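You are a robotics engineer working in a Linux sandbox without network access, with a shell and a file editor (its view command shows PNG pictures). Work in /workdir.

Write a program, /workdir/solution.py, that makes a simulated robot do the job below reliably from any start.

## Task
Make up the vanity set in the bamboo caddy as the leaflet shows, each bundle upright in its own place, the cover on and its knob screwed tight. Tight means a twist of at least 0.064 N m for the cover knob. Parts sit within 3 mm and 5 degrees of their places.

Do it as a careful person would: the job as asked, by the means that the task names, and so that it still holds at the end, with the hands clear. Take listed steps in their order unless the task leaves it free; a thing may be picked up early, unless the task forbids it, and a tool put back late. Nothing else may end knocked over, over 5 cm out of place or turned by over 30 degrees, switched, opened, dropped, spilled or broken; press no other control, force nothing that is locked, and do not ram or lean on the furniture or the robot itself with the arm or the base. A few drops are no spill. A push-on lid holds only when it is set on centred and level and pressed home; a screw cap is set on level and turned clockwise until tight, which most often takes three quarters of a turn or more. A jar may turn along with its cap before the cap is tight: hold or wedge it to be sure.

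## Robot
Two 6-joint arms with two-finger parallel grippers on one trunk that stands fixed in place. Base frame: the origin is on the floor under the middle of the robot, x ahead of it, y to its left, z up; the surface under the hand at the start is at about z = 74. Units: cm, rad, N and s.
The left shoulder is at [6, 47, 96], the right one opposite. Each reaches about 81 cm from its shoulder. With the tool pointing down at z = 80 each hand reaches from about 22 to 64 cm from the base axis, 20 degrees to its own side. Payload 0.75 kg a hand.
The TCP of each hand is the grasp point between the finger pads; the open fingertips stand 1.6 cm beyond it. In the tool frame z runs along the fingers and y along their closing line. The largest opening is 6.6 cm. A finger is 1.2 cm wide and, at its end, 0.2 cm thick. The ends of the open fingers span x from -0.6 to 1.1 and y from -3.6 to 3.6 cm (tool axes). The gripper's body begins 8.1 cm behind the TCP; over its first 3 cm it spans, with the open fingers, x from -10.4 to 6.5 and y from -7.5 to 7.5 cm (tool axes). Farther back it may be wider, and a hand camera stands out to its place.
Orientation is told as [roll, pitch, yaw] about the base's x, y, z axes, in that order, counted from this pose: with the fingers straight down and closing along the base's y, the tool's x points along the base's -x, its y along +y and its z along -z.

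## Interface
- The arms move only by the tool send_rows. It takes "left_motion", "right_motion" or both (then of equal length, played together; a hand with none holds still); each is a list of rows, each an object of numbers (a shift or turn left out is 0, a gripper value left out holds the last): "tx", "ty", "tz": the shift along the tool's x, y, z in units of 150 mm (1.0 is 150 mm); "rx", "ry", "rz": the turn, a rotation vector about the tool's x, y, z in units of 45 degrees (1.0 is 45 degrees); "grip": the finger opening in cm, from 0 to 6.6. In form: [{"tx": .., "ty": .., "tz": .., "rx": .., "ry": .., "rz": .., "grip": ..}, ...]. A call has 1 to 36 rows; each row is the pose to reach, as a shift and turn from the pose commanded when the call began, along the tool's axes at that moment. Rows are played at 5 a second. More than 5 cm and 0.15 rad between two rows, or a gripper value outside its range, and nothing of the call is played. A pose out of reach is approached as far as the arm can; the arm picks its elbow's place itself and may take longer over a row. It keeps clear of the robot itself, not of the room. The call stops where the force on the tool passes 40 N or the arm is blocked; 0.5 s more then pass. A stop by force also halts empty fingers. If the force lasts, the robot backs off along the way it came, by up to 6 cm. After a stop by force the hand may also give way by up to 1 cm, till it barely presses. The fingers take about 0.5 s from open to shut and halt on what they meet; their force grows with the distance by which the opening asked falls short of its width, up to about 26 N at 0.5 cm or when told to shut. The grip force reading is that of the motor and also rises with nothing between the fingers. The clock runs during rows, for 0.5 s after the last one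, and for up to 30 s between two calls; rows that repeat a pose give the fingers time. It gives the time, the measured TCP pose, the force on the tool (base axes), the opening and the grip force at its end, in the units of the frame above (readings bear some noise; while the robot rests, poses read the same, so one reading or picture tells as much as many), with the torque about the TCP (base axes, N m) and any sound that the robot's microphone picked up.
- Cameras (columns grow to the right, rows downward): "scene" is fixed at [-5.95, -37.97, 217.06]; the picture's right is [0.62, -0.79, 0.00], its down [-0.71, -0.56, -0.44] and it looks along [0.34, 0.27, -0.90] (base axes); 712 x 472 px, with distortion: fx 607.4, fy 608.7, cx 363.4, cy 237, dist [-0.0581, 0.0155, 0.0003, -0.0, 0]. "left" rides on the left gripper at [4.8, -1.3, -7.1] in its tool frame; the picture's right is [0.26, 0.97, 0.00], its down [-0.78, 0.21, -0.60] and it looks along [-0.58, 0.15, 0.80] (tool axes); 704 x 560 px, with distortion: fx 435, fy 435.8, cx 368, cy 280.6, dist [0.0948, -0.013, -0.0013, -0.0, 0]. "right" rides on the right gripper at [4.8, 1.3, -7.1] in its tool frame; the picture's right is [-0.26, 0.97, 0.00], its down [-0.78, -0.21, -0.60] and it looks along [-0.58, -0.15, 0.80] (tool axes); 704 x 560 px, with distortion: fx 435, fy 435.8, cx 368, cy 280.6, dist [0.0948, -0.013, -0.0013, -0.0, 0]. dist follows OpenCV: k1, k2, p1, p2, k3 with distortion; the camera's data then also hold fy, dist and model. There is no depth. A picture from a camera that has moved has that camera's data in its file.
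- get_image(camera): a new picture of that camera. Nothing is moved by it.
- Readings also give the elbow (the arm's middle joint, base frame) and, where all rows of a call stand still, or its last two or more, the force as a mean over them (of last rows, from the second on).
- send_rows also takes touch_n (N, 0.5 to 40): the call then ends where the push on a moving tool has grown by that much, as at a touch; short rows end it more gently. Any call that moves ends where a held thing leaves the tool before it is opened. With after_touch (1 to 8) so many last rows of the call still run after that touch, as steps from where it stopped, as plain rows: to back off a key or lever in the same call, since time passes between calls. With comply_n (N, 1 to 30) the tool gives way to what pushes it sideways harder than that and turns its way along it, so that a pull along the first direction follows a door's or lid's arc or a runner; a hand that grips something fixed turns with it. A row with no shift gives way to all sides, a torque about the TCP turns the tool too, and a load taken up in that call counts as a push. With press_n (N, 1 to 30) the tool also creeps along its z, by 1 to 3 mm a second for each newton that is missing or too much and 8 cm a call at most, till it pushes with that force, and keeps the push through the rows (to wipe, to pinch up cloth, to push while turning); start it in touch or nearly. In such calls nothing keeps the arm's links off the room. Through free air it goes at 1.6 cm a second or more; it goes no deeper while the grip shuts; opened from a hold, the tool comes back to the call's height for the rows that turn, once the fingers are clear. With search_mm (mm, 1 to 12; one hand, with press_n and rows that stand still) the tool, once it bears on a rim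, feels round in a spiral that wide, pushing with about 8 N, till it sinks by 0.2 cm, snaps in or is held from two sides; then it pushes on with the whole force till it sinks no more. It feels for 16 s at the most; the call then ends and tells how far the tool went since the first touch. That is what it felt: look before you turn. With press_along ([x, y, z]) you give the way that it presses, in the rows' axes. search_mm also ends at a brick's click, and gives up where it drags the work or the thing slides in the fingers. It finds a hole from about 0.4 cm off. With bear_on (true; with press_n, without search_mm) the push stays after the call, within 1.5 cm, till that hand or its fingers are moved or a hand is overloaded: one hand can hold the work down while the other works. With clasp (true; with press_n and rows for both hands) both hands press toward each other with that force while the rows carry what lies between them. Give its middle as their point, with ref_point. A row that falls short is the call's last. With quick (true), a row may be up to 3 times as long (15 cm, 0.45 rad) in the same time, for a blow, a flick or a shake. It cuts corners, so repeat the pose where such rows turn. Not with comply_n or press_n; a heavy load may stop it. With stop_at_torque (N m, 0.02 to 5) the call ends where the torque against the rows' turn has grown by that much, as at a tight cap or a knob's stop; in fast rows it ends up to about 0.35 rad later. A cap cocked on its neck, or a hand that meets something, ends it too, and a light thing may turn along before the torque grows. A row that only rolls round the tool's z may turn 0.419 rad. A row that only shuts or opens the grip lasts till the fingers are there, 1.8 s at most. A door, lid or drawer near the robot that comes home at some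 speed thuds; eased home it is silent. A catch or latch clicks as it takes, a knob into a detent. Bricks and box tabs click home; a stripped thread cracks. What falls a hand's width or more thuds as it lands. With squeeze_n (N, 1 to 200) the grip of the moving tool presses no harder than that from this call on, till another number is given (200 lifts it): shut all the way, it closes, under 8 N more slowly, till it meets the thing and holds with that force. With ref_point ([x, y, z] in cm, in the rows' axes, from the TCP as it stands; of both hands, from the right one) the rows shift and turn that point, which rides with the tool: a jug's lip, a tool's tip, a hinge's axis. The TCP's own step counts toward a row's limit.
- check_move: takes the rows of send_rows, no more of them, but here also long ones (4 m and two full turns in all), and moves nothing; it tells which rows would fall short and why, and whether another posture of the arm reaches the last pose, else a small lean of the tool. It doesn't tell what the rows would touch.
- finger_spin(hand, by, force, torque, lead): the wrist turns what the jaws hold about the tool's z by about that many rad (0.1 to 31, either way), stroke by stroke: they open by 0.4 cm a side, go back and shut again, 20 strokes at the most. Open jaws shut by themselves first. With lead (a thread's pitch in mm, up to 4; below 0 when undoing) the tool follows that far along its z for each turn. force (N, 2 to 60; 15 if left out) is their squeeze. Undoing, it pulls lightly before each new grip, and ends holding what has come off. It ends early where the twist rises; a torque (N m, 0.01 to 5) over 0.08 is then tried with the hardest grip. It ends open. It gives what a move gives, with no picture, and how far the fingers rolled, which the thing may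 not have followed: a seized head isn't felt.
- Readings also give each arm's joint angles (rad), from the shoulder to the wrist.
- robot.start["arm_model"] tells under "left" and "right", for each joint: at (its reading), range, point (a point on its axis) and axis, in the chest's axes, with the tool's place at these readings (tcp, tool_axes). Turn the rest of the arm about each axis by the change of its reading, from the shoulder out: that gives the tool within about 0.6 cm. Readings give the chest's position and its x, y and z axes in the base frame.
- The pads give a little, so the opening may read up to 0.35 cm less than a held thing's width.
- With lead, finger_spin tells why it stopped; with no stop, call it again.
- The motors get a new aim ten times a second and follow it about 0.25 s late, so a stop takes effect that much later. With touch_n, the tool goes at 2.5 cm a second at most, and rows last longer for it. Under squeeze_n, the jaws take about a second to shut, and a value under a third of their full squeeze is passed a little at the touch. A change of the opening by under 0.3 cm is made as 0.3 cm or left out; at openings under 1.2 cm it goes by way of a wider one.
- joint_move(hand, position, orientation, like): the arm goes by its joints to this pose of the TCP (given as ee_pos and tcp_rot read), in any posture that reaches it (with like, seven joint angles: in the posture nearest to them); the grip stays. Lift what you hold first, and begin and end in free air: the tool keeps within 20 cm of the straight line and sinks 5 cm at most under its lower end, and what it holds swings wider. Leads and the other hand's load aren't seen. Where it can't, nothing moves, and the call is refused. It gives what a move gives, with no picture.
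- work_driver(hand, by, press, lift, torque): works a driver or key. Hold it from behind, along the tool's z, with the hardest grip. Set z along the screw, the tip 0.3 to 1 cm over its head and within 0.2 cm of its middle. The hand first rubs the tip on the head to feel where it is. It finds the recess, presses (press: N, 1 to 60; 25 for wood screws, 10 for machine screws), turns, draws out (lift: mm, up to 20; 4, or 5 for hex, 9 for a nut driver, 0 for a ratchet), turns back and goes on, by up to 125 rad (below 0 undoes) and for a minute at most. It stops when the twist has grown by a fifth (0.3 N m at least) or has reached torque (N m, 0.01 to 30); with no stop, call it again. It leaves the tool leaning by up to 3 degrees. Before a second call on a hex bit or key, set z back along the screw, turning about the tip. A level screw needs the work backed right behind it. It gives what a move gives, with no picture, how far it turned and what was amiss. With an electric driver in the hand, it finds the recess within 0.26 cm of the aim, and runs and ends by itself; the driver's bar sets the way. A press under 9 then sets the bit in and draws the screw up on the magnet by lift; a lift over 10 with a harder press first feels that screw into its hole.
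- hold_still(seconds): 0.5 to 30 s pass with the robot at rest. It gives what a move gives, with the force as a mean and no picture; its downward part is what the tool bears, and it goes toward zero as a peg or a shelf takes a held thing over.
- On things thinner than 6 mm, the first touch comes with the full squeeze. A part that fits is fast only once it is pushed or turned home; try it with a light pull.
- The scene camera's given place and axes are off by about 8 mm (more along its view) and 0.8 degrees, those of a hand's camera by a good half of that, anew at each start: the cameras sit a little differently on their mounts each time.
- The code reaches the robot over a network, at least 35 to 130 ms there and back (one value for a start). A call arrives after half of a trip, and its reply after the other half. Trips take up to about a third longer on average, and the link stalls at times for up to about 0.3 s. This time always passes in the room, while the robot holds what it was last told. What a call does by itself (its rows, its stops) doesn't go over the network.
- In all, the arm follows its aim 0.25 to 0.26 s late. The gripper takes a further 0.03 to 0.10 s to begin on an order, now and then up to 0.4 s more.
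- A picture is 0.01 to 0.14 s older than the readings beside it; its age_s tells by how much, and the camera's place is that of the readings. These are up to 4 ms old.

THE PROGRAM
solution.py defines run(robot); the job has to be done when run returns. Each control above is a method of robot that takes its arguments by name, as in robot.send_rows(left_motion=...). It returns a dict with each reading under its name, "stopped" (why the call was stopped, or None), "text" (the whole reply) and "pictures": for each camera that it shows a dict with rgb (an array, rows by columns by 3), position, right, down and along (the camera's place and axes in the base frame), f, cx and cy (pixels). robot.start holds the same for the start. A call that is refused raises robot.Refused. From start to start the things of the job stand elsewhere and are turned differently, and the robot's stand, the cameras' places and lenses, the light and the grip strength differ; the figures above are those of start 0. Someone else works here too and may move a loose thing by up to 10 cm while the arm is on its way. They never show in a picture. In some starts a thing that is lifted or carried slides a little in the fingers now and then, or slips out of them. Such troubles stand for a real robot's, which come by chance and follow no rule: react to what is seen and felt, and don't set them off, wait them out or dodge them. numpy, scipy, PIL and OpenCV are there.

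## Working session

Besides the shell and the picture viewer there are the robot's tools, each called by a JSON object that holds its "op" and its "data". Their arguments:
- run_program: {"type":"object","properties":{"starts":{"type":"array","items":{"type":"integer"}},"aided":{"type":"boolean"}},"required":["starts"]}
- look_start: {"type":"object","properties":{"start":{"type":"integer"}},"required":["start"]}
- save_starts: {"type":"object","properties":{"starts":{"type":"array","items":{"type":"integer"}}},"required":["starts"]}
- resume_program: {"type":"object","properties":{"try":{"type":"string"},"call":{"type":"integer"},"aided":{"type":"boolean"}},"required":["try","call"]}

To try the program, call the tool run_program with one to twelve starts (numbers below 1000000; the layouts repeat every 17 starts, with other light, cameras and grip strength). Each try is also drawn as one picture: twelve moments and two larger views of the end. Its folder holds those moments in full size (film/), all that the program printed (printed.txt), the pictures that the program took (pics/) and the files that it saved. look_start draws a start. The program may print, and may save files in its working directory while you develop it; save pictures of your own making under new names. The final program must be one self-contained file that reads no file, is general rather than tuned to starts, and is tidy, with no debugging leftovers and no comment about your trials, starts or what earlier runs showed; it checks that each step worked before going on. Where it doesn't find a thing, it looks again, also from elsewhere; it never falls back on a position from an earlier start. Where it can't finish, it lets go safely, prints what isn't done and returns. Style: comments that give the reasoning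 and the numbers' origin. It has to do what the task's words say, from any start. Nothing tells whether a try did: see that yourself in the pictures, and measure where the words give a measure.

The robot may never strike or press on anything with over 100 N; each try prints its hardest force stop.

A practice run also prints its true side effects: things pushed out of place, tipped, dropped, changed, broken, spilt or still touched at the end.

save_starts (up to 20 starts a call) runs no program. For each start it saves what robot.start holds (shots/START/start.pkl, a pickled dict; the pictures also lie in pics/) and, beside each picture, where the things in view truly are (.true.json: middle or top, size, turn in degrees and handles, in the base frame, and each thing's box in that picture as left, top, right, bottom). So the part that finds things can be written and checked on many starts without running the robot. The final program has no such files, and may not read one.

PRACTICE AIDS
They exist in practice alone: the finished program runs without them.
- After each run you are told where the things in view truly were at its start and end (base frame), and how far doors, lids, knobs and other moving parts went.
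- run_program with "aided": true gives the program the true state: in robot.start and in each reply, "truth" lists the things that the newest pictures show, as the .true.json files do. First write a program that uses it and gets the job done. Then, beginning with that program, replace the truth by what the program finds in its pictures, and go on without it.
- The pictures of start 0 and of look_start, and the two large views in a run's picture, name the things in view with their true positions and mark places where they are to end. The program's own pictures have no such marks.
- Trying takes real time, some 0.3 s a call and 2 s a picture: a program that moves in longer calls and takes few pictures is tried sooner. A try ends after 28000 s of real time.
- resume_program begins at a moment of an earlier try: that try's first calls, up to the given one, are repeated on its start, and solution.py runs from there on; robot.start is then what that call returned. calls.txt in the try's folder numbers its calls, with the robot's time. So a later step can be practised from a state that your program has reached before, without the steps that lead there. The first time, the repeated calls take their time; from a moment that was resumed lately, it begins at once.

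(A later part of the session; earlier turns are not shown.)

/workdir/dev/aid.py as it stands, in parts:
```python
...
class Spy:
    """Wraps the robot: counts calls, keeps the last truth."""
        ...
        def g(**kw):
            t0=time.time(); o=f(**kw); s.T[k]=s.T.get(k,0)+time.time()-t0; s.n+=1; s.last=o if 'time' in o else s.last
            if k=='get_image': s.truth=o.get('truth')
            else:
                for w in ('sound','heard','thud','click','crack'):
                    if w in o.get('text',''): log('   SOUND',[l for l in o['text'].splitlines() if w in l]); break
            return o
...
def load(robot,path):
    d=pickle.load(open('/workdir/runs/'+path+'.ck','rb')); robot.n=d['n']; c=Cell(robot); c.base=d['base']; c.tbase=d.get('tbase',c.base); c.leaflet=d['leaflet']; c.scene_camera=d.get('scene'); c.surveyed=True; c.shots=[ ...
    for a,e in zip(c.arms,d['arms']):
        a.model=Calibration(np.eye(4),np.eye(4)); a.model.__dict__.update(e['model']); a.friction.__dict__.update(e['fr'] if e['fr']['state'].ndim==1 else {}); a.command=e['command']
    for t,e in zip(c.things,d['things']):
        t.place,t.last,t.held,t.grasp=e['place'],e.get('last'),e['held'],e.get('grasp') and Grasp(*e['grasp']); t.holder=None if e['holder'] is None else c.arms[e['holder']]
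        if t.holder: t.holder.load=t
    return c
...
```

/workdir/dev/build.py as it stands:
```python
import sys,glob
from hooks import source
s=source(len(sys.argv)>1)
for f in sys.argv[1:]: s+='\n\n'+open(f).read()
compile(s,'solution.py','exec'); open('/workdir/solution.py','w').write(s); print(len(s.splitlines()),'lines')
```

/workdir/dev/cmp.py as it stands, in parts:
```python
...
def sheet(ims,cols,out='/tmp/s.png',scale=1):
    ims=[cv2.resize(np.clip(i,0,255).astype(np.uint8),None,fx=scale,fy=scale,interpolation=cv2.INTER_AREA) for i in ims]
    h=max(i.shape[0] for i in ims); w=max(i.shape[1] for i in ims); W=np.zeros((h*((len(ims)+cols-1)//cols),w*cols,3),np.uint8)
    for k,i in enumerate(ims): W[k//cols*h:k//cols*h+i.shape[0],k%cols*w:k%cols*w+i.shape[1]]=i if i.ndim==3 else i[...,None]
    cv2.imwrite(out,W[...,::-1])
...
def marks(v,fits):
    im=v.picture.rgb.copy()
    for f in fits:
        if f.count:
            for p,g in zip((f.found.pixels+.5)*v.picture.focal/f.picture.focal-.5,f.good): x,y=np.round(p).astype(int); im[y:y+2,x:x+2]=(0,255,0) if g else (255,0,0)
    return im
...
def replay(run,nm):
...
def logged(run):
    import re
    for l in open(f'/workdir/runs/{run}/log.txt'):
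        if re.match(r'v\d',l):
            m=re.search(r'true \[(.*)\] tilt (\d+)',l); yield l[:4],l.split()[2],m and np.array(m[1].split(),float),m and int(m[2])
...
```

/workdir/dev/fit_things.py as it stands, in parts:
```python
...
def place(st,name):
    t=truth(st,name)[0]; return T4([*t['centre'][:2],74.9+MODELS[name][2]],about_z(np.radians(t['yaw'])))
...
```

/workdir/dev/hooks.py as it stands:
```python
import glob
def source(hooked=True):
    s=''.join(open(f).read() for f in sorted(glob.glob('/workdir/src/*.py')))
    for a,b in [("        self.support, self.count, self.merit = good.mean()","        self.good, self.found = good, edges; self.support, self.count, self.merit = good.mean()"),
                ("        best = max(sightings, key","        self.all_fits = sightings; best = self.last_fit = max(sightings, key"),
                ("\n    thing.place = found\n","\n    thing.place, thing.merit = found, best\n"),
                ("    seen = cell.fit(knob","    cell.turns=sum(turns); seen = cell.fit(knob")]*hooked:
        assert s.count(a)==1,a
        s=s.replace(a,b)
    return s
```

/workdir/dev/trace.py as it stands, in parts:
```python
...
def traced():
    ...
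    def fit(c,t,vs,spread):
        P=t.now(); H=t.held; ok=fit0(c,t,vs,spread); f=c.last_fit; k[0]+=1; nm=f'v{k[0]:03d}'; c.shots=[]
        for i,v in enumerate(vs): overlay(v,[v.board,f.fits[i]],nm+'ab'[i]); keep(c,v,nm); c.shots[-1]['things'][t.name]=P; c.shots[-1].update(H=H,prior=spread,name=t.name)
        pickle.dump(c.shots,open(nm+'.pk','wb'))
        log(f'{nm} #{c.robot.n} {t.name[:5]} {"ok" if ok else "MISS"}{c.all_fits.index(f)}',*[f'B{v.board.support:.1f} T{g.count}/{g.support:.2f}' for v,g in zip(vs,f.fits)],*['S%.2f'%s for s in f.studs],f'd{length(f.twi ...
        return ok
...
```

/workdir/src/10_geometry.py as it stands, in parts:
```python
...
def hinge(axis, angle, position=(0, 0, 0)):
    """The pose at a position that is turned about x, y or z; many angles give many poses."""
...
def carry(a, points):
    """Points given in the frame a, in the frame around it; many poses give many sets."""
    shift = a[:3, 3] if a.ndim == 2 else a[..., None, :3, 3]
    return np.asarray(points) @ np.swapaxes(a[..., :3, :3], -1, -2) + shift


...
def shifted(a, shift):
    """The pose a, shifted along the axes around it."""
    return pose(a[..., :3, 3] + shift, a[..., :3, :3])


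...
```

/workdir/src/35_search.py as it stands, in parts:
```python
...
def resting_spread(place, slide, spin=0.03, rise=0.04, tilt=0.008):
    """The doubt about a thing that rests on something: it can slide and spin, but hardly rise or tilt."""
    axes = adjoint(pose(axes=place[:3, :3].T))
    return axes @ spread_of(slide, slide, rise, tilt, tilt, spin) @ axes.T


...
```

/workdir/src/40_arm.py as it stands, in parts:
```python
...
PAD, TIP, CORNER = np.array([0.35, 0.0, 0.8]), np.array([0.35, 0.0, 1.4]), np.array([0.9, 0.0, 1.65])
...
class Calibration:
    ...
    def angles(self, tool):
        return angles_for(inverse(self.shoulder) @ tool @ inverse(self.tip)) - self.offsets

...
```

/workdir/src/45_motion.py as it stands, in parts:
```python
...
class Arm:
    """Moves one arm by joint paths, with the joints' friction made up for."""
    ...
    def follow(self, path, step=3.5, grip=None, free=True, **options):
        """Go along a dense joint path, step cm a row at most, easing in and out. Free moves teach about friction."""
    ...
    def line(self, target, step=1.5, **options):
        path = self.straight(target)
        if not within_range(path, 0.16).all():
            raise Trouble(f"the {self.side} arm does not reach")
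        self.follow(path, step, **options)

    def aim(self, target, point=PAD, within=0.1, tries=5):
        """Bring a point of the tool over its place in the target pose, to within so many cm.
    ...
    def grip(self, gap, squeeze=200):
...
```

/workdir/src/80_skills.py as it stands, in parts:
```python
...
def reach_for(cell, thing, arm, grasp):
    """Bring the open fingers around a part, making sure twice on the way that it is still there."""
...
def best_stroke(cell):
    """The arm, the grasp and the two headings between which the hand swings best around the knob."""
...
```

```bash
cd /workdir; grep ' R ' runs/034_start52/log.txt | tail -6 | cut -c1-215; sed -n '379,383p;402,406p' runs/036_start52/calls.txt; tail -4 runs/034_start52/calls.txt; for r in 46 52 53; do echo $r; grep -E '^v[0-9]+ ' runs/032_start$r/log.txt | grep -E ' d(0\.[2-9]|[1-9])|/([3-9]|[1-9][0-9]) \[' | sed 's/ \+/ /g; s/B0[^d]*d/d/' | cut -c1-75; done
```

```text
       R divid[50.6, -0.3, 78.8] divid[51.2, 4.7, 78.8] pink [51.6, 7.2, 79.2] blue [50.9, 2.3, 78.9] black[50.2, -2.7, 79.2] clear[51.0, 2.2, 81.5] cover[51.0, 2.2, 85.6] bambo[50.9, 2.2, 76.9] vanit[51.9, 2.2, 75.
       R divid[50.6, -0.3, 78.8] divid[51.1, 4.8, 78.8] pink [51.6, 7.3, 79.2] blue [50.9, 2.4, 78.9] black[50.2, -2.7, 79.2] clear[50.9, 2.3, 81.6] cover[50.9, 2.3, 85.6] bambo[50.9, 2.2, 76.9] vanit[51.9, 2.2, 75.
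       R divid[50.6, -0.2, 78.8] divid[51.1, 4.8, 78.8] pink [51.6, 7.3, 79.2] blue [50.9, 2.4, 78.9] black[50.2, -2.7, 79.2] clear[50.9, 2.3, 81.5] cover[50.9, 2.3, 85.6] bambo[50.9, 2.2, 76.9] vanit[51.9, 2.2, 75.
       R divid[50.6, -0.2, 78.8] divid[51.1, 4.8, 78.8] pink [51.6, 7.3, 79.2] blue [50.9, 2.4, 78.9] black[50.2, -2.7, 79.2] clear[50.9, 2.3, 81.5] cover[50.9, 2.3, 85.6] bambo[50.9, 2.2, 76.9] vanit[51.9, 2.2, 75.
       R divid[50.6, -0.2, 78.8] divid[51.1, 4.8, 78.8] pink [51.6, 7.3, 79.2] blue [50.9, 2.4, 78.9] black[50.2, -2.7, 79.2] clear[50.9, 2.3, 81.5] cover[50.9, 2.3, 85.6] bambo[50.9, 2.2, 76.9] vanit[51.9, 2.2, 75.
       R divid[50.6, -0.3, 78.8] divid[51.1, 4.8, 78.8] pink [51.6, 7.3, 79.3] blue [50.9, 2.4, 79.0] black[50.2, -2.6, 79.3] clear[50.8, 2.3, 81.6] cover[50.8, 2.2, 85.6] bambo[50.9, 2.3, 76.9] vanit[51.9, 2.2, 75.
379 710.2 s get_image
380 710.4 s get_image
381 710.4 s get_image
382 715.2 s send_rows
383 721.8 s send_rows
402 754.8 s send_rows
403 755.7 s send_rows
404 763.3 s send_rows
405 764.1 s send_rows
406 765.3 s send_rows
502 871.8 s send_rows
503 871.8 s get_image
504 873.5 s send_rows
505 873.5 s get_image
46
v004 #86 left ok1 d0.18/3 [-2.07 -0.18 8.17] tilt(-0.0,-11.9) yaw 3.1 | tru
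v006 #102 left ok1 d1.17/18 [-2.2 0.01 7.13] tilt(17.1,-0.2) yaw -0.2 | tru
v007 #106 left ok1 d0.11/3 [21.25 4.97 6.07] tilt(2.9,0.3) yaw 0.3 | true [
v023 #191 right ok1 d0.36/1 [ 2.6 -0.58 7.75] tilt(-0.1,-10.2) yaw 0.5 | tr
v024 #202 right ok2 d0.13/3 [ 2.54 -0.13 5.62] tilt(0.1,-3.5) yaw -0.5 | tr
v045 #322 black ok1 d0.21/1 [ 5.04 -0.04 12.81] tilt(-0.7,0.7) yaw -15.4 | 
v050 #354 black ok1 d0.24/1 [ 5.09 -0.2 4.4 ] tilt(-1.0,-0.6) yaw -14.6 | t
v070 #447 knob ok0 d0.24/1 [ 0.31 -0.22 12.71] tilt(0.2,0.6) yaw -75.6 | tr
52
v005 #68 left ok0 d0.27/2 [-2.67 0.21 9.3 ] tilt(-0.4,-2.1) yaw 0.0 | true 
v026 #190 pad s ok1 d0.26/3 [-18.3 10.94 6.01] tilt(1.9,-1.3) yaw 30.3 | tr
v028 #199 pad s ok2 d0.25/0 [-17.85 10.98 3.32] tilt(-0.3,-0.1) yaw 29.7 | 
v033 #226 pad s ok2 d0.14/3 [ 0.13 -0.02 4.42] tilt(-2.3,0.1) yaw 0.9 | tru
v041 #276 black ok2 d0.22/0 [4.87 0.17 4.34] tilt(0.4,0.2) yaw -15.0 | true
53
v029 #196 pad s ok0 d0.21/1 [0.17 0. 4.04] tilt(0.7,-1.0) yaw 15.0 | true [
v034 #233 pad s ok2 d0.17/4 [ 0.13 -0.05 4.55] tilt(-0.0,-3.9) yaw 14.6 | t
v044 #290 black ok1 d0.24/1 [ 4.82 -0.05 4.38] tilt(-0.9,0.0) yaw 0.0 | tru
```

```bash
cd /workdir; cat > dev/e11.py <<'EOF'
CUT=10
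run1=run
def run(robot):
    send0=Arm.send
    def send(a,commands,*b,**kw):
        if a.robot.n==402:
            send0(a,commands[:CUT],*b,**kw); raise KeyboardInterrupt
        send0(a,commands,*b,**kw)
    Arm.send=send
    run1(robot)
EOF
python3 dev/build.py dev/aid.py dev/trace.py dev/e11.py
```

```text
2448 lines
```

{"op": "resume_program", "data": {"try": "032_start52", "call": 380, "aided": true}}

```text
start 52: the program ran to its end; ended at 767 s after 24 calls; force stops 0; side effects: vanity knob is still touched; picture: runs/037_start52/film.png
truly, at the start (base frame, cm): divider middle [54.2, -13.2, 78.5], turned -96.0 degrees; divider middle [53.5, -19.1, 78.5], turned -96.0 degrees; pink swab bundle middle [44.3, 18.2, 78.6], turned 120.0 degrees; blue banded pad stack middle [74.1, 18.7, 75.8], turned 85.0 degrees; black swab bundle middle [37.9, 10.5, 78.6], turned -63.0 degrees; clear cover middle [65.0, -7.1, 78.3], turned 89.0 degrees; cover knob middle [39.9, -15.6, 76.2], turned 145.0 degrees; bamboo caddy middle [50.9, 2.3, 76.9], turned -96.0 degrees; vanity set kitting board middle [51.9, 2.2, 75.2], turned -96.0 degrees
truly, at the end (base frame, cm): divider middle [50.5, -0.2, 78.8], turned -96.0 degrees; divider middle [51.1, 4.8, 78.8], turned -97.0 degrees; pink swab bundle middle [51.6, 7.2, 79.2], turned 30.0 degrees; blue banded pad stack middle [50.9, 2.3, 78.9], turned 101.0 degrees; black swab bundle middle [50.2, -2.7, 79.2], turned -61.0 degrees; clear cover middle [50.9, 2.2, 81.5], turned 83.0 degrees; cover knob middle [50.9, 2.2, 85.7], turned -147.0 degrees; bamboo caddy middle [50.9, 2.3, 76.9], turned -97.0 degrees; vanity set kitting board middle [51.9, 2.2, 75.2], turned -96.0 degrees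; vanity set leaflet middle [85.4, -8.9, 87.3], turned -100.0 degrees
ABORT
['pin 1,2/30', 'blu 0,0/101', 'bla 0,-2/-61']
calls 403 robot 767s real 141s cpu 1 {'send_rows': 137, 'get_image': 2}
```

```bash
cd /workdir; f(){ sed 's/ \+/ /g; s/\[ /[/g; s/ \]/]/g' | cut -c1-170; }; grep -E '#(38[12]|40[0-5]) ' runs/037_start52/log.txt | f;  grep -E '#(38[12]) ' runs/036_start52/log.txt | f
```

```text
 #381 r n20 q2 2.11 lag[0 -9 10 13 -11 -15] F[2. -0. 1.] M0.02 gap 4.56 [46.4 -18.53 27.01] 
 #382 l n30 q2 0.88 lag[9 3 -6 -5 5 16] F[-2. 3. -0.] M0.02 gap 4.60 [0.79 -3.84 17.91] 
 #400 l n20 q2 0.82 lag[8 8 -16 -6 14 15] F[-3. 6. 0.] M-0.03 gap 3.61 [0.04 -0.06 11.3] 
 #401 l n3 q2 0.81 lag[8 11 -23 -4 16 12] F[1. 0. 1.] M0.08 gap 2.66 [0.08 0.04 11.36] 
WALK #401 cad0 z76.9 pin 1,2/30 blu 0,0/101 bla 0,-2/-61 cover (81.5, 0)
 #402 l n2 q2 0.81 lag[8 11 -23 -4 16 12] F[2. 0. 2.] M0.06 gap 2.66 [0.08 0.04 11.36] 
 #403 l n21 q2 1.15 lag[-5 26 -17 10 10 -17] F[5. -4. -1.] M0.05 gap 2.70 [0.07 0.03 11.37] 
 #381 r n20 q2 2.11 lag[-2 -3 8 13 -9 -12] F[2. -0. 1.] M0.02 gap 4.56 [46.43 -18.48 26.94] 
 #382 l n30 q2 0.88 lag[7 3 -6 -3 7 13] F[-3. 6. -1.] M-0.02 gap 4.60 [0.83 -3.92 17.92] 
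```

```bash
cd /workdir; cat > dev/e10.py <<'EOF'
def wl(c,a):
    T=a.reply['truth']; g=lambda nm:[t for t in T if nm in t['name']][0]
    P=lambda nm:(10*carry(c.tbase,g(nm)['centre'])).round().astype(int)
    return ' '.join(f"{nm[:3]}{P(nm)[0]-x},{P(nm)[1]}"+'+'*max(P(nm)[2]-z,0)+f"/{int(g(nm)['yaw'])}"+'^'*min(g(nm)['tilt'],180-g(nm)['tilt']) for nm,x,z in (('caddy',0,20),('pink',-50,43),('blue',0,40),('black',50,43),('clear',0,66)))
def run(robot):
    spy=Spy(robot); spy.start.setdefault('pictures',{})['scene']=robot.get_image(camera='scene')['pictures']['scene']
    c=load(spy,'032_start52/at380')
    knob=c.knob; arm,grasp,low,high=best_stroke(c)
    knob.place=hinge(Z,high,knob.place[:3,3]); reach_for(c,knob,arm,grasp)
    H=lambda h,d=(0,0,0):hinge(Z,h,np.add((0,0,knob.place[2,3]),d))@grasp.tool
    def say(s): print(f'{s:14}',(10*(carry(arm.tool,PAD)-carry(H(high),PAD))).round(1),wl(c,arm))
    def sw(a,b,d=(0,0,0),free=False): arm.follow(arm.model.angles(H(np.linspace(a,b,30),d)),4.0,free=free)
    for d in ((0,0,0),(0,0,0),(0,0,-.4),(0,0,.4),(0,.4,0),(0.4,0,0)):
        arm.aim(H(high),within=.15); arm.grip(0,12); sw(high,low,d); say(f'sw{d}'); arm.grip(3.6); say(' open'); sw(low,high,free=True); knob.place[2,3]-=.028
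    for d in ((0,0,.4),(0,-.4,0),(0,0,-.6),(-.4,0,.2)):
        arm.aim(H(high),within=.15); arm.grip(0,12); arm.line(H(high,d),0.5,free=False); say(f'mv{d}'); arm.grip(3.6); say(' open')
EOF
python3 dev/build.py dev/aid.py dev/e10.py
```

```text
2383 lines
```

{"op": "resume_program", "data": {"try": "032_start52", "call": 380, "aided": true}}

```text
start 52: the program ran to its end; ended at 847 s after 67 calls; force stops 0; side effects: none; picture: runs/038_start52/film.png
truly, at the start (base frame, cm): divider middle [54.2, -13.2, 78.5], turned -96.0 degrees; divider middle [53.5, -19.1, 78.5], turned -96.0 degrees; pink swab bundle middle [44.3, 18.2, 78.6], turned 120.0 degrees; blue banded pad stack middle [74.1, 18.7, 75.8], turned 85.0 degrees; black swab bundle middle [37.9, 10.5, 78.6], turned -63.0 degrees; clear cover middle [65.0, -7.1, 78.3], turned 89.0 degrees; cover knob middle [39.9, -15.6, 76.2], turned 145.0 degrees; bamboo caddy middle [50.9, 2.3, 76.9], turned -96.0 degrees; vanity set kitting board middle [51.9, 2.2, 75.2], turned -96.0 degrees
truly, at the end (base frame, cm): divider middle [50.5, -0.1, 78.8], turned -96.0 degrees; divider middle [51.1, 4.9, 78.8], turned -97.0 degrees; pink swab bundle middle [51.6, 7.3, 79.2], turned 30.0 degrees; blue banded pad stack middle [50.9, 2.4, 78.9], turned 101.0 degrees; black swab bundle middle [50.2, -2.6, 79.2], turned -61.0 degrees; clear cover middle [50.8, 2.4, 81.5], turned 83.0 degrees; cover knob middle [50.8, 2.4, 85.6], turned -139.0 degrees; bamboo caddy middle [50.9, 2.4, 76.9], turned -97.0 degrees; vanity set kitting board middle [51.9, 2.2, 75.2], turned -96.0 degrees; vanity set leaflet middle [85.4, -8.9, 87.3], turned -100.0 degrees
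sw(0, 0, 0)    [ 1.  -0.4  1.5] cad0,-1/-96 pin0,1/31 blu-1,0/101 bla-1,-2/-61 cle-1,-1/83
 open          [-0.1 -0.   1.4] cad0,-1/-96 pin0,1/31 blu-1,0/101 bla-1,-2/-61 cle-1,-1/83
sw(0, 0, 0)    [ 0.6 -0.8 -0.5] cad0,-1/-96 pin0,1/31 blu-1,0/101 bla-1,-2/-61 cle-1,-1/84
 open          [-0.4 -0.  -0.5] cad0,-1/-96 pin0,1/31 blu-1,0/101 bla-1,-2/-61 cle-1,-1/84
sw(0, 0, -0.4) [ 1.4 -0.1 -0.9] cad0,-1/-96 pin0,1/31 blu-1,0/101 bla-1,-2/-61 cle0,0/83
 open          [ 0.6 -0.1 -2.6] cad0,-1/-96 pin0,1/31 blu-1,0/101 bla-1,-2/-61 cle0,0/83
sw(0, 0, 0.4)  [-2.7  0.1  1.2] cad0,-1/-97 pin0,2/31 blu-1,0/101 bla-1,-2/-61 cle-1,0+++++/83^
 open          [-2.1  0.7  1.5] cad0,-1/-97 pin0,2/31 blu-1,0/101 bla-1,-2/-61 cle0,0/84
sw(0, 0.4, 0)  [1.2 3.3 0.3] cad0,0/-96 pin-1,3/31 blu0,1/101 bla0,-1/-61 cle1,2+/84^
 open          [0.6 4.3 0.4] cad0,0/-96 pin-1,3/31 blu0,1/101 bla0,-1/-61 cle1,0/84
sw(0.4, 0, 0)  [1.1 2.7 1.3] cad1,0/-96 pin0,3/31 blu0,1/101 bla0,-1/-61 cle1,1/84^
 open          [1.1 2.7 1.3] cad1,0/-96 pin0,3/31 blu0,1/101 bla0,-1/-61 cle1,1/84
mv(0, 0, 0.4)  [ 0.8 -0.8  1.5] cad1,0/-96 pin0,3/31 blu0,1/101 bla0,-1/-61 cle1,0/84
 open          [ 0.4 -0.4  1.5] cad1,0/-96 pin0,3/31 blu0,1/101 bla0,-1/-61 cle1,0/84
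mv(0, -0.4, 0) [-1.1 -0.8  1.2] cad0,0/-96 pin0,2/31 blu-1,0/101 bla-1,-2/-61 cle-1,0/84
 open          [ 0.5 -3.4 -2. ] cad0,0/-96 pin0,2/31 blu-1,0/101 bla-1,-2/-61 cle-1,0/84
mv(0, 0, -0.6) [ 0.7  2.2 -0.3] cad0,0/-96^ pin-1,3+/31^ blu-1,1+/101^ bla-1,-1+/-61^ cle0,2/84^
 open          [-0.3 -0.2 -8.1] cad0,0/-96 pin0,2/31 blu-1,0/101 bla-1,-1/-61 cle0,0/84
mv(-0.4, 0, 0.2) [-1.6 -1.2 -1.8] cad-1,0/-97 pin0,2+/30 blu-1,0+/101 bla-1,-2+/-61 cle-1,-1+/83^
 open          [-4.7  1.2  0.7] cad-1,0/-97 pin0,2/30 blu-1,0/101 bla-1,-2/-61 cle-1,-1/83
```

```bash
cd /workdir; cat dev/cmp.py dev/rp.py dev/fake.py | cut -c1-330
```

```text
import sys,pickle,glob,json; import numpy as np
from hooks import source
G={}; exec(compile(source()+open('/workdir/dev/aid.py').read(),'src','exec'),G); globals().update(G)
class View:
    def __init__(s,*a): s.picture,s.camera,s.spread,s.hands=a
def pic_of(s):
    f,c,d=s['lens']; return Picture(dict(rgb=s['rgb'],f=f[0],fy=f[1],cx=c[0],cy=c[1],dist=d,right=[1,0,0],down=[0,1,0],along=[0,0,1],position=[0,0,0]))
def shots(run): return pickle.load(open(glob.glob(f'/workdir/runs/{run}*/shots.pkl')[0],'rb'))
def render(pic,cam,things):
    u,v=np.meshgrid(np.arange(pic.size[0]),np.arange(pic.size[1])); r=pic.rays(np.stack([u,v],-1).reshape(-1,2))@cam[:3,:3].T
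    d,m,n,l,o=trace(things,cam[:3,3],r); return shade(m,n,l).reshape(*u.shape,3).astype(np.uint8)
def wire(im,pic,cam,shape,place,col=(255,0,0),k=1,o=(0,0),solids=None):
    for s in (solids or shape.solids):
        for a,b,*_ in s.edges:
            P=carry(inverse(cam)@place,np.linspace(s.points[a],s.points[b],16)); P=P[P[:,2]>1]
            if len(P)>1: cv2.polylines(im,[np.round(((pic.project(P)-o+.5)*k-.5)*16).astype(np.int32)],False,col,1,cv2.LINE_AA,4)
def sheet(ims,cols,out='/tmp/s.png',scale=1):
    ims=[cv2.resize(np.clip(i,0,255).astype(np.uint8),None,fx=scale,fy=scale,interpolation=cv2.INTER_AREA) for i in ims]
    h=max(i.shape[0] for i in ims); w=max(i.shape[1] for i in ims); W=np.zeros((h*((len(ims)+cols-1)//cols),w*cols,3),np.uint8)
    for k,i in enumerate(ims): W[k//cols*h:k//cols*h+i.shape[0],k%cols*w:k%cols*w+i.shape[1]]=i if i.ndim==3 else i[...,None]
    cv2.imwrite(out,W[...,::-1])
def stretch(im,lo=2,hi=98):
    im=cv2.GaussianBlur(im.astype(np.float32),(0,0),.8); a,b=np.percentile(im,[lo,hi]); return np.clip((im-a)/(b-a)*255,0,255).astype(np.uint8)
class NoRobot:
    start=pickle.load(open('/workdir/shots/3/start.pkl','rb'))
def cell_of(s):
    c=Cell(NoRobot)
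    for t,p in zip(c.things,s['things'].values()): t.place=p
    v=View(pic_of(s),s['camera'],s['spread'],[(hand_shape(g),t) for g,t in zip(s['gaps'],s['tools'])]); v.arm=None
    return c,v
def marks(v,fits):
    im=v.picture.rgb.copy()
    for f in fits:
        if f.count:
            for p,g in zip((f.found.pixels+.5)*v.picture.focal/f.picture.focal-.5,f.good): x,y=np.round(p).astype(int); im[y:y+2,x:x+2]=(0,255,0) if g else (255,0,0)
    return im
def true_base(st):
    T=json.load(open(f'/workdir/shots/{st}/pics/000_scene.true.json'))['things']; cad=[t for t in T if 'caddy' in t['name']][0]
    return inverse(hinge(Z,np.radians(cad['yaw']),[*cad['centre'][:2],74.9]))
def surveyed(st):
    d=sorted(glob.glob(f'/workdir/runs/01[678]_start{st}/shots.pkl'))[-1]; S=pickle.load(open(d,'rb'))
    class R: start=pickle.load(open(f'/workdir/shots/{st}/start.pkl','rb'))
    c=load(R,d.split('runs/')[1].replace('shots.pkl','surveyed')); V=[]
    for s in S:
        v=View(pic_of(s),s['camera'],s['spread'],[(hand_shape(g),t) for g,t in zip(s['gaps'],s['tools'])]); v.arm=s['side'] and c.arms[s['side']=='right']; v.gaps=s['gaps']; V.append(v)
    T=json.load(open(f'/workdir/shots/{st}/pics/000_scene.true.json'))['things']; cad=[t for t in T if 'caddy' in t['name']][0]
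    B=inverse(hinge(Z,np.radians(cad['yaw']),[*cad['centre'][:2],74.9])); truth={}; c.base=B
    for t in c.things[2:]:
        u=[u for u in T if NAMES[t.name] in u['name']][0]
        truth[t.name]=B@hinge(Z,np.radians(u['yaw']),np.array(u['centre'])-(0,0,.5*(t is c.cover)))@(hinge(X,np.radians(u['tilt'])) if t is c.cover else hinge(Y,np.radians(u['tilt'])))
    return c,V,truth
def found(st):
    class R: start=pickle.load(open(f'/workdir/shots/{st}/start.pkl','rb'))
    d=sorted(glob.glob(f'/workdir/runs/01[678]_start{st}/shots.pkl'))[-1]
    c=load(R,d.split('runs/')[1].replace('shots.pkl','surveyed'))
    for t,p in zip(c.things,pickle.load(open(f'/workdir/shots/{st}/found.pkl','rb'))['places']): t.place=p
    for a in c.arms: a.q=a.park
    c.base=true_base(st)
    return c
def replay(run,nm):
    import types
    S=pickle.load(open(glob.glob(f'/workdir/runs/{run}/{nm}.pk')[0],'rb')); c,_=cell_of(S[0]); c.leaflet=S[0]['leaflet']; V=[]
    for s in S:
        v=View(pic_of(s),s['camera'],s['spread'],[(hand_shape(g),t) for g,t in zip(s['gaps'],s['tools'])]); v.arm=c.arms[s['side']=='right']; V.append(v)
    t=[t for t in c.things if t.name[:5]==s['name'][:5]][0]
    if s['held'][s['name']] is not None:
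        tool=t.place@inverse(s['H']); t.held=s['H']; t.holder=v.arm; v.arm.model=types.SimpleNamespace(mount=s['mount'],tool=lambda q:tool)
    return c,t,V,s['prior']
def logged(run):
    import re
    for l in open(f'/workdir/runs/{run}/log.txt'):
        if re.match(r'v\d',l):
            m=re.search(r'true \[(.*)\] tilt (\d+)',l); yield l[:4],l.split()[2],m and np.array(m[1].split(),float),m and int(m[2])
def sought(run,n):
    S=pickle.load(open(f'/workdir/runs/{run}/seek{n}.pk','rb')); c,_=cell_of(S[0]); c.leaflet=S[0]['leaflet']; V=[]
    for s in S:
        v=View(pic_of(s),s['camera'],s['spread'],[(hand_shape(g),t) for g,t in zip(s['gaps'],s['tools'])]); v.arm=s['side'] and c.arms[s['side']=='right']; V.append(v)
    return c,V
"""Replay logged fits: python3 dev/rp.py names runs...  gives support and error; also with the thing displaced by 3 cm"""
import sys; sys.path.insert(0,'/workdir/dev')
from cmp import *
S={}
for run in sys.argv[2:]:
    for nm,name,true,tilt in logged(run):
        if name not in sys.argv[1]: continue
        row=[]
        for k in (0,1):
            c,t,V,prior=replay(run,nm)
            if k:
                if t.holder: row+=[0]; continue
                a=int(nm[1:])*2.4; t.place=shifted(t.place,3*np.array([np.cos(a),np.sin(a),0]))
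            ok=c.fit(t,V,prior); f=c.last_fit; n=sum(g.count for g in f.fits); s=sum(g.count*g.support for g in f.fits)/max(n,30)
            row+=[s] if k else [s,length((t.now()[:3,3]-true)[:2])]
        S.setdefault(name,[]).append(row)
for k,v in S.items(): v=np.array(v); print(k,len(v),'low',np.sort(v[:,0])[:4],'err %.3f'%np.sqrt((v[:,1]**2).mean()),np.sort(v[:,1])[-3:],'false',np.sort(v[:,2])[-4:])
"""Kinematic dry run with true vision: python3 dev/fake.py MODE seeds...   MODE: 0 plain, m moved, s slip"""
import sys,time,types,traceback; sys.path.insert(0,'/workdir/dev')
import cmp
from cmp import *
G=cmp.G
class Fake:
    class Refused(Exception): pass
    def __init__(s,c,mode,rng):
        s.c=c; s.rng=rng; s.start=c.robot.start; s.T={t:t.place for t in c.things}; s.held={}; s.gap={a:6.6 for a in c.arms}; s.q={a:a.q for a in c.arms}
        s.n=0; s.time=0; s.turn=0; s.notes=[]; s.mode=mode; s.victim=c.things[rng.integers(2*(mode=='m'),7)]; s.count=rng.integers(3,45); s.hits={}
    def scatter(s,t,xy,r,rests):
        c=s.c; B=Blocks(FIXED_BLOCKS+[(s.T[u],u.half,u.is_round) for u in c.things if u is not t]+[(c.leaflet@pose((0,0,-3)),LEAFLET_HALF+(.5,1,3.3),False)])
        for i in range(2000):
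            row=np.r_[xy+unit(s.rng.normal(size=2))*s.rng.uniform(r/2,r+i*.02),s.rng.uniform(0,6.3)]; P=level_poses(row,level_at(row))@rests[s.rng.integers(len(rests))]; K=carry(P,t.skin())
            if np.ptp(level_at(K))==0 and level_at(row)<=0 and B.distance(K+(0,0,.3)*(K[:,2:]<-.6)).min()>.15: s.T[t]=P; s.notes.append(f'{t.name[:5]}->{P[:3,3].round(1)} z{P[2,2]:.0f}'); return
    def send_rows(s,stop_at_torque=None,touch_n=None,squeeze_n=None,**kw):
        c=s.c; (k,rows),=kw.items(); a=c.arms[k[0]=='r']; P0=chain(a.command)[-1]; s.n+=1; s.time+=.6; stopped=None; prev=np.zeros(6)
        assert 1<=len(rows)<=36
        for r in rows:
            tw=np.array([r[k] for k in('tx','ty','tz','rx','ry','rz')])*np.repeat([15,np.pi/4],3); d=twist_between(nudge(P0,prev),nudge(P0,tw)); prev=tw
            assert length(d[:3])<5 and length(d[3:])<.15
            old=a.model.tool(s.q[a]); q=angles_for(nudge(P0,tw)); assert np.abs(q-s.q[a]).max()<.6,(q,s.q[a]); s.q[a]=q; tool=a.model.tool(q); s.time+=.2
            if 'grip' in r:
                if r['grip']>0: s.gap[a]=r['grip']; s.held.pop(a,0)
                elif a not in s.held:
                    s.gap[a]=0.0
                    for t in c.things[::-1]:
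                        p=carry(inverse(s.T[t])@tool,TIP)
                        if t is c.cover and length(p-STUD.middle)<.7: s.gap[a]=.5
                        elif (np.abs(p)<t.half+(.7,0,0)).all(): s.gap[a]=round(2*t.half[1]-.05,2)
                        else: continue
                        s.held[a]=t,inverse(tool)@s.T[t]; break
            t=None
            if a in s.held:
                t,H=s.held[a]
                if t is c.knob and not t.holder:
                    s.turn-=turn_of(tool[:3,:3]@old[:3,:3].T)[2]/2/np.pi; s.T[t]=raised(t.goal,max(0,.6-.1*s.turn))
                    if s.turn>6 and stop_at_torque: stopped='torque'; break
                else: s.T[t]=tool@H
                if s.mode=='s' and t is s.victim:
                    s.count-=1
                    if s.count==-6: s.held.pop(a); s.gap[a]=0.0; s.scatter(t,s.T[t][:2,3],3,rests_of(t))
            if s.mode=='m' and length(tool[:3,3]-s.T[s.victim][:3,3])<16 and s.victim is [t for t in c.things if not in_place(c,t)][0]:
                s.mode=''; P=s.T[s.victim]; s.scatter(s.victim,P[:2,3],10,[min(rests_of(s.victim),key=lambda R:abs(R[2,2]-P[2,2]))])
            C,R=arm_balls(a,q,s.gap[a]); pts=[(C,R,.3),(carry(tool,finger_points(round(s.gap[a],1))),0,-.05)]+([(carry(s.T[t],t.skin()),0,-.45)] if t and not in_caddy(s.T[t]) and min(length(s.T[t][:2,3]-h) for h in np.array(HOLDERS))>.5 else [])
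            B=Blocks(FIXED_BLOCKS+[MAT_BLOCK,(c.leaflet,LEAFLET_HALF,False)]+[(s.T[u],u.half-.1,u.is_round) for u in c.things if u is not t])
            for i,(p,rad,lim) in enumerate(pts):
                d=B.distance(p,rad).min()
                if d<lim: key=('bulk','finger','load')[i]+'@'+s.phase; s.hits[key]=round(min(float(d),s.hits.get(key,9)),1)
        q=s.q[a]*[a.sign,1,1,a.sign,1,a.sign]
        return {a.side+'_joint angles':np.insert(q,2,0),a.side+'_finger_gap':s.gap[a],'stopped':stopped,'text':''}
def nearest(c,t):
    F=c.robot; P=t.now() if t.now() is not None else t.last; T=F.T[t]
    if P is None: return T
    if t.is_round:
        if T[:3,2]@P[:3,2]<0 and t.kind!='knob': T=T@hinge(Y,np.pi)
        return pose(T[:3,3],swing(P[:3,2],T[:3,2])@P[:3,:3]) if T[:3,2]@P[:3,2]>-.9 else T
    return min(T@relabels_of(t),key=lambda Q:length(twist_between(P,Q)[3:]))
def fit(c,t,views,spread):
    T=nearest(c,t); d=twist_between(t.now(),T)
    if length(d[:3])>1 or length(d[3:])>.3: return False
    if t.holder: t.held=inverse(t.holder.tool)@T
    else: t.place=T
    return True
def loc(c,t,*a): t.place=c.robot.T[t]; return True
route0=Cell.route
def route(c,a,q):
    p=route0(c,a,q)
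    if p is not None and a.load and by_stud(a.load.grasp): c.robot.notes.append("glide%.1f"%((a.model.tool(p)@a.load.held)[:,2,3].max()-2.9))
    return p
Cell.route=route
Cell.look=lambda c,a:types.SimpleNamespace(arm=a,q=a.q); Cell.fit=fit; G['locate']=loc; G['survey']=None; Arm.STIFFNESS=Arm.STIFFNESS*1e6
def over(c):
    for a in c.arms: c.park(a)
    return types.SimpleNamespace(arm=None)
G['overview']=over; Friction.lag=lambda s,q,d:0*q; Friction.learn=lambda *a:None
for n in ('take','put','recover','seek','screw_knob'):
    def wrap(f,n):
        def g(c,*a,**k): c.robot.phase=n+':'+(a[0].name[:5] if a else ''); return f(c,*a,**k)
        return g
    G[n]=wrap(G[n],n)
for seed in map(int,sys.argv[2:]):
    G['Cell']=Cell; c=found(seed%17); t0=time.time()
    for a in c.arms: a.command=a.q.copy()
    F=c.robot=Fake(c,sys.argv[1],np.random.default_rng(seed))
    for a in c.arms: a.robot=F
    G['Cell']=lambda r:c; said=[]; G['print']=lambda *a:said.append(str(a[0]))
    try: run(F)
    except Exception: said.append(''.join(traceback.format_exc().splitlines(True)[-7:]))
    import itertools
    print(seed,*F.notes,'|','; '.join(k.replace('The vanity set is made up.','OK')+(f' x{n}' if (n:=len(list(g)))>1 else '') for k,g in itertools.groupby(said))[:900],F.hits or '',f'[{F.time:.0f}s {time.time()-t0:.0f}s]',flush=True)
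```

```bash
cd /workdir; sed -n '/^class Edges/,$p' src/30_vision.py; sed -n '/^def find_board/,/^def find_leaflet/p' src/35_search.py
```

```text
class Edges:
    """The edge points of one thing that a camera should see, and the colour step across each."""

    def __init__(self, picture, camera, shape, place, others, blur=1.0, most=600):
        seen = inverse(camera) @ place
        eye = inverse(seen)[:3, 3]
        fronts = (np.einsum("nij,nj->ni", shape.faces, eye - shape.points) > 0).sum(1)
        facing = (fronts == 1) | ((fronts == 2) & shape.sharp)
        points = carry(seen, shape.points)
        index = np.flatnonzero((facing | (shape.materials == MATERIAL["clear"])) & (points[:, 2] > 2)
                               & picture.inside(picture.project(points)))[:5 * most]
        points = points[index]
        distance = np.linalg.norm(points, axis=1)
        ray = unit(points)
        across = np.cross(ray, shape.tangents[index] @ seen[:3, :3].T)
        end_on = np.linalg.norm(across, axis=1) < 0.15
        across = unit(across) * (0.7 + 0.7 * blur) / picture.focal[0]
        rays = unit(np.vstack([ray, ray - across, ray + across])) @ camera[:3, :3].T
        depth, material, normal, layers, owner = trace([(shape, place)] + others, camera[:3, 3], rays)
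        colour = np.log(shade(material, normal, layers) + 8).reshape(3, -1, 3)
        depth, owner, material = depth.reshape(3, -1), owner.reshape(3, -1), material.reshape(3, -1)
        hidden = (depth[0] < distance - 0.12) | ((owner > 0) & (depth < distance)).any(0)
        step = colour[2] - colour[1]
        # Behind an edge of the same material it is shadowed, by about a third.
        alike = material[1] == material[2]
        hits = (rays * depth.reshape(-1, 1)).reshape(3, -1, 3)
        apart = np.abs(((hits[2] - hits[1]) * normal.reshape(3, -1, 3)[1:]).sum(-1)).max(0) > 0.2
        shadowed = alike & apart & (owner[1:] == 0).any(0) & (material[1] != MATERIAL["robot"])
        step -= (0.35 * shadowed * np.clip(depth[2] - depth[1], -1, 1))[:, None]
        # Shadows make brightness less telling than hue (Fisher's weighting).
        grey = step.mean(1, keepdims=True)
        weighted = (step - grey) + grey * np.where(alike, 1.0, 0.15)[:, None]
        self.filter = unit(weighted)
        self.height = (self.filter * step).sum(1)
        keep = np.flatnonzero(~hidden & ~end_on & (self.height > 0.04) & (shape.creased | ~alike | apart))
        # Points that crowd together in the picture say the same, so one of them is enough.
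        cells = np.c_[picture.project(points[keep]) / 3, unit(across[keep]) * np.sign(grey[keep])].round()
        keep = keep[np.sort(np.unique(cells, axis=0, return_index=True)[1])][:most]
        self.index, self.filter, self.height = index[keep], self.filter[keep], self.height[keep]
        self.points = shape.points[self.index]
        self.pixels = picture.project(points[keep])
        along = picture.project(points[keep] + 0.01 * shape.tangents[self.index] @ seen[:3, :3].T) - self.pixels
        normals = unit(along[:, ::-1] * [1, -1])
        outward = picture.project(ray[keep] + across[keep]) - self.pixels
        self.normals = normals * np.sign((normals * outward).sum(1))[:, None]

    def __len__(self):
        return len(self.index)

    def scores(self, picture, seen, blur):
        """How well the edges lie on the picture's steps, for each of many poses as seen from the camera."""
        pixels = picture.project(carry(seen, self.points).astype(np.float32))
        gx, gy = ((sample(g, pixels / blur) * self.filter.astype(np.float32)).sum(-1) for g in picture.steps(blur))
        nx, ny = self.normals.T
        response = np.maximum(gx * nx + gy * ny - 0.7 * np.abs(gx * ny - gy * nx), 0)
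        response /= response + 0.4 * self.height
        return np.where(picture.inside(pixels, 0), response, 0.15).mean(1)

    def locate(self, picture, reach):
        """Each edge's offset along its normal, in pixels, and how clear it is (0 to 1)."""
        offsets = np.arange(-reach - 1, reach + 1.01, 0.5)
        lines = self.pixels[:, None] + self.normals[:, None] * offsets[:, None]
        aside = 1.5 * self.normals[:, None, ::-1] * [1, -1]
        profile = sum(sample(picture.smooth, lines + k * aside) for k in (-1, 0, 1)) / 3
        profile /= profile.mean(1, keepdims=True) + picture.floor
        profile = np.einsum("nkc,nc->nk", profile, self.filter)
        slope = 3.0 * (profile[:, 2:] - profile[:, :-2]) / self.height[:, None]
        before, here, after = slope[:, :-2], slope[:, 1:-1], slope[:, 2:]
        clearness = np.where((here >= before) & (here > after), np.maximum(here, 0), 0)
        clearness /= clearness + 0.4
        offsets = offsets[2:-2]
        best = (clearness * np.exp(-0.5 * (offsets / reach) ** 2)).argmax(1)
        pick = np.arange(len(best)), best
        bend = np.minimum(before[pick] - 2 * here[pick] + after[pick], -1e-9)
        fine = np.clip(0.5 * (before[pick] - after[pick]) / bend, -1, 1)
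        return offsets[best] + 0.5 * fine, clearness[pick]

    def jacobian(self, picture, seen):
        """Pixels along each normal for a unit of each part of the thing's twist."""
        now = picture.project(carry(seen, self.points))
        moved = [picture.project(carry(nudge(seen, twist), self.points)) for twist in 1e-4 * np.eye(6)]
        return np.einsum("knc,nc->nk", np.array(moved) - now, self.normals) / 1e-4


class Fit:
    """Where a thing lies in one picture.

    spread is the covariance of the twist by which it may be off the expected
    place. The result is that twist, the information that the edges gave about
    it, and the share of the edges that were found (support). Without rng there
    is no search, and the thing is only sought within a few pixels.
    """

    def __init__(self, picture, camera, shape, place, others, spread, rng):
        self.twist, self.information, self.pull = np.zeros(6), np.zeros((6, 6)), np.zeros(6)
        self.support, self.count, self.merit = 0.0, 0, 0.0
        self.camera, self.shape, self.place, self.others = camera, shape, place, others
        self.seen = inverse(camera) @ place
        # A rough outline is sought in a picture so coarse that it looks smooth.
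        self.picture = picture.reduced(round(shape.roughness * picture.focal[0] / length(self.seen[:3, 3])))
        self.spread = spread + 1e-9 * np.eye(6)
        self.stiffness = np.linalg.inv(self.spread)
        if rng is None or self.search(rng):
            self.polish()

    def edges(self, blur, most):
        return Edges(self.picture, self.camera, self.shape, nudge(self.place, self.twist), self.others, blur, most)

    def blur_for(self, edges, spread):
        jacobian = edges.jacobian(self.picture, nudge(self.seen, self.twist))
        return np.sqrt(np.einsum("ni,ij,nj->n", jacobian, spread, jacobian).mean())

    def search(self, rng):
        """Draw twists, keep the best and draw again around them, ever sharper."""
        edges = self.edges(1.0, 150)
        if len(edges) < 8:
            return False
        spread, elite, blur = self.spread * 1.5, self.twist[None], None
        width = self.blur_for(edges, spread)
        for stage in range(12):
            if width < 1.0:
                break
            level = next((b for b in (8, 4, 2) if width > 2.0 * b), 1)
            if level != blur or stage == 1:
                blur, edges = level, self.edges(min(level, 3), 150)
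                if len(edges) < 8:
                    return False
            count = int(np.clip(150 * width, 300, 3000)) if stage == 0 else 500
            twists = np.vstack([elite, elite[rng.integers(len(elite), size=count)]
                                + rng.multivariate_normal(np.zeros(6), spread, count, method="eigh")])
            score = edges.scores(self.picture, nudge(self.seen, twists), blur)
            score -= 0.003 * np.einsum("ni,ij,nj->n", twists, self.stiffness, twists)
            elite = twists[np.argsort(-score)[:12]]
            self.twist = elite[0]
            # The next draws stay wide in the directions that the picture says little about.
            jacobian = edges.jacobian(self.picture, nudge(self.seen, self.twist))
            width *= 0.55 if stage else 0.35
            spread = np.linalg.inv(2 * self.stiffness + 5 * jacobian.T @ jacobian / len(edges) / width ** 2)
        return True

    def polish(self):
        """Least squares on the edges' offsets, with outliers weighted down."""
        for reach, scale in ((4, 2.0), (3, 1.0), (2, 0.7)):
            edges = self.edges(1.0, 500)
            if len(edges) < 8:
                return
            offset, clearness = edges.locate(self.picture, reach)
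            jacobian = edges.jacobian(self.picture, nudge(self.seen, self.twist))
            # Neighbours share their errors: 60 points at most count as independent, at 0.5 px each.
            worth = min(1.0, 60 / len(edges)) / 0.5 ** 2
            change = np.zeros(6)
            for _ in range(5):
                miss = offset - jacobian @ change
                weight = worth * clearness ** 2 / (1 + (miss / scale) ** 2) ** 2
                information = jacobian.T @ (weight[:, None] * jacobian)
                pull = jacobian.T @ (weight * offset)
                change = np.linalg.solve(information + self.stiffness, pull - self.stiffness @ self.twist)
            self.information, self.pull = information, pull + information @ self.twist
            self.twist = self.twist + change
        good = (np.abs(offset - jacobian @ change) < 1.2) & (clearness > 0.4)
        self.support, self.count, self.merit = good.mean(), len(edges), (clearness * good - 0.15).sum()

    def sight(self):
        """The thing's pose from the camera, with the information and pull about a twist from there."""
        return nudge(self.seen, self.twist), self.information, self.pull - self.information @ self.twist


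class StudFit:
    """Where the cover's stud shows: a patch of its outline that differs from all around it."""

    GRAIN = 0.04  # cm a pixel in the patch

    def __init__(self, picture, camera, place, others, spread):
        self.information, self.pull, self.support = np.zeros((6, 6)), np.zeros(6), 0.0
        middle = carry(place, STUD.middle)
        distance, ray = length(middle - camera[:3, 3]), unit(middle - camera[:3, 3])
        hidden = trace(others, camera[:3, 3], unit(carry(place, STUD.points) - camera[:3, 3]))[0].min() < distance
        if hidden or ray @ camera[:3, 2] < 0.5 or not picture.inside(picture.project(ray @ camera[:3, :3]), 20):
            return
        across = (camera[:3, :3] @ swing(UP, ray @ camera[:3, :3]))[:, :2].T
        slopes = across @ place[:3, :3] @ adjoint(pose(-STUD.middle))[:3]
        doubt = slopes @ spread @ slopes.T + 0.05 ** 2 * np.eye(2)
        reach = int((min(3.5 * np.sqrt(doubt.diagonal().max()), 4) + 1.5) / self.GRAIN)
        grid = np.stack(np.meshgrid(*[np.arange(-reach, reach + 1) * self.GRAIN] * 2), -1)
        patch = sample(picture.smooth, picture.project(carry(inverse(camera), middle + grid @ across)))
        patch = np.clip(60 * np.log(patch + picture.floor) - 90, 0, 255).astype(np.uint8)
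        odd = cv2.absdiff(patch, cv2.medianBlur(patch, 45)).mean(-1, dtype=np.float32) / 60
        odd = np.minimum(cv2.morphologyEx(odd, cv2.MORPH_CLOSE, np.ones((3, 3))) / 0.12, 1)
        outline = cv2.convexHull(np.float32((carry(place, STUD.points) - middle) @ across.T / self.GRAIN + 25))
        inner = cv2.fillConvexPoly(np.zeros((51, 51), np.float32), np.int32(16 * outline), 1, shift=4)
        ring = cv2.dilate(inner, cv2.getStructuringElement(cv2.MORPH_ELLIPSE, (15, 15))) - inner
        score = cv2.filter2D(odd, -1, inner / inner.sum() - ring / ring.sum())
        best = (score - 0.012 * np.einsum("ijk,kl,ijl->ij", grid, np.linalg.inv(doubt), grid)).argmax()
        self.support, offset = score.flat[best], grid.reshape(-1, 2)[best]
        if self.support > 0.3:
            self.information, self.pull = slopes.T @ slopes / 0.06 ** 2, slopes.T @ offset / 0.06 ** 2
def find_board(picture, rng):
    """The caddy's frame in the base frame. The mat is half as bright as the table around it."""
    dark = -np.log(cv2.GaussianBlur(picture.smooth.mean(-1), (0, 0), 2) + picture.floor)

    def score(rows):
        seen = inverse(picture.told_pose) @ level_poses(rows, MAT_HEIGHT) @ pose((*BOARD_MIDDLE, 0))
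        return sum(np.clip(rim_contrast(picture, dark, seen, BOARD_HALF, band), -0.2, 0.4).mean(-1) for band in (0.7, 2.5))

    row, contrast = climb(score, (25, -30, -2.2), (70, 30, -0.9), 12000, rng)
    if contrast < 0.3:
        raise Trouble("the board is not found")
    return level_poses(row, MAT_HEIGHT)


def find_leaflet(view, rng):
```

```bash
cd /workdir; export OMP_NUM_THREADS=1 OPENBLAS_NUM_THREADS=1; cat > /tmp/t.py <<'EOF'
import sys; sys.path.insert(0,'/workdir/dev')
from cmp import *
ims=[]; rng=np.random.default_rng(0)
for run in ('032_start46','032_start52','032_start53'):
    L=list(logged(run)); last=max(i for i,l in enumerate(L) if l[1]=='cover')
    nms=[L[last][0]]+[l[0] for l in L[last+1:] if len(pickle.load(open(f'runs/{run}/{l[0]}.pk','rb')))==2][-1:]
    for nm in nms:
        c,t,V,prior=replay(run,nm); fs=[]
        for b in c.bundles:
            P=b.place; out=[]
            for k in range(4):
                b.place=shifted(P,0.3*np.array([np.cos(k*1.57+.4),np.sin(k*1.57+.4),0])); ok=c.fit(b,V,resting_spread(b.place,0.2)); out.append(f"{'' if ok else 'X'}{(10*(b.place-P)[:2,3]).round(1)}")
            print(run[-2:],nm,b.name[:4],*out,[f'{g.count}/{g.support:.2f}' for g in c.last_fit.fits]); b.place=P; fs.append(c.last_fit.fits)
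        if nm==nms[-1]: ims+=[marks(v,[f[i] for f in fs]) for i,v in enumerate(V)]
sheet(ims,3,scale=.7)
EOF
python3 /tmp/t.py; grep -n "def resting_spread" -A6 src/*.py
```

```text
46 v067 pink [-0.1 -0.6] [-0.1 -0.6] [-0.2 -0.7] [-0.1 -0.8] ['168/0.62', '94/0.38']
46 v067 pad  [-0.1 -0.3] [-0.2 -0.3] [-0.3 -0.4] [-0.2 -0.4] ['78/0.81', '98/0.51']
46 v067 blac [ 0.1 -0.3] [-0.4 -0.3] [-0.8 -0.8] [-0.3 -0.7] ['117/0.57', '97/0.21']
46 v073 pink [ 0.2 -0.5] [ 0.1 -0.3] [ 0.  -0.4] [ 0.2 -0.7] ['195/0.53', '79/0.62']
46 v073 pad  [-0.1 -0.6] [-0.1 -0.6] [-0.2 -0.6] [-0.1 -0.7] ['60/0.90', '64/0.72']
46 v073 blac [-0.  -0.2] [-0.2 -0.2] [-0.3 -0.3] [-0.1 -0.3] ['58/0.62', '105/0.52']
52 v058 pink [0.6 0.1] [-0.1 -0.5] [ 0. -0.] [ 0.5 -0.2] ['105/0.39', '21/0.71']
52 v058 pad  [-0.2 -0.3] [-0.3 -0.3] [-0.3 -0.3] [-0.2 -0.4] ['68/0.78', '71/0.93']
52 v058 blac [ 0.3 -0.1] [0. 0.] [-0.1 -0.6] [ 0.2 -0.2] ['181/0.32', '78/0.65']
52 v064 pink [-0.1 -0.1] [-0.2 -0. ] [-0.3 -0.1] [-0.1 -0.2] ['183/0.56', '88/0.59']
52 v064 pad  [ 0.3 -0.2] [ 0.3 -0.2] [ 0.2 -0.2] [ 0.3 -0.2] ['60/0.95', '43/0.74']
52 v064 blac X[2.8 1.2] X[-1.2  2.8] X[-2.8 -1.2] [ 1.4 -0.6] ['26/0.54', '0/0.00']
53 v061 pink [ 0.4 -0.2] [ 0. -0.] [ 0.1 -0.1] [ 0.3 -0.3] ['118/0.41', '123/0.41']
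53 v061 pad  [-0.2  0. ] [-0.4  0.1] [-0.4  0. ] [-0.2 -0. ] ['69/0.83', '94/0.70']
53 v061 blac X[2.8 1.2] X[-1.2  2.8] X[-2.8 -1.2] X[ 1.2 -2.8] ['169/0.27', '75/0.39']
53 v067 pink [0.2 0.2] [0.  0.2] [-0.2  0.2] [0.1 0. ] ['198/0.42', '113/0.52']
53 v067 pad  [0.  0.2] [-0.1  0.2] [-0.1  0.2] [-0.   0.1] ['62/0.79', '39/0.72']
53 v067 blac [0.6 0.2] [0.4 0.3] [0.4 0.2] [0.5 0.2] ['68/0.47', '37/0.70']
src/35_search.py:24:def resting_spread(place, slide, spin=0.03, rise=0.04, tilt=0.008):
src/35_search.py-25-    """The doubt about a thing that rests on something: it can slide and spin, but hardly rise or tilt."""
src/35_search.py-26-    axes = adjoint(pose(axes=place[:3, :3].T))
src/35_search.py-27-    return axes @ spread_of(slide, slide, rise, tilt, tilt, spin) @ axes.T
src/35_search.py-28-
src/35_search.py-29-
src/35_search.py-30-def outline(half_x, half_y, count=12):
```

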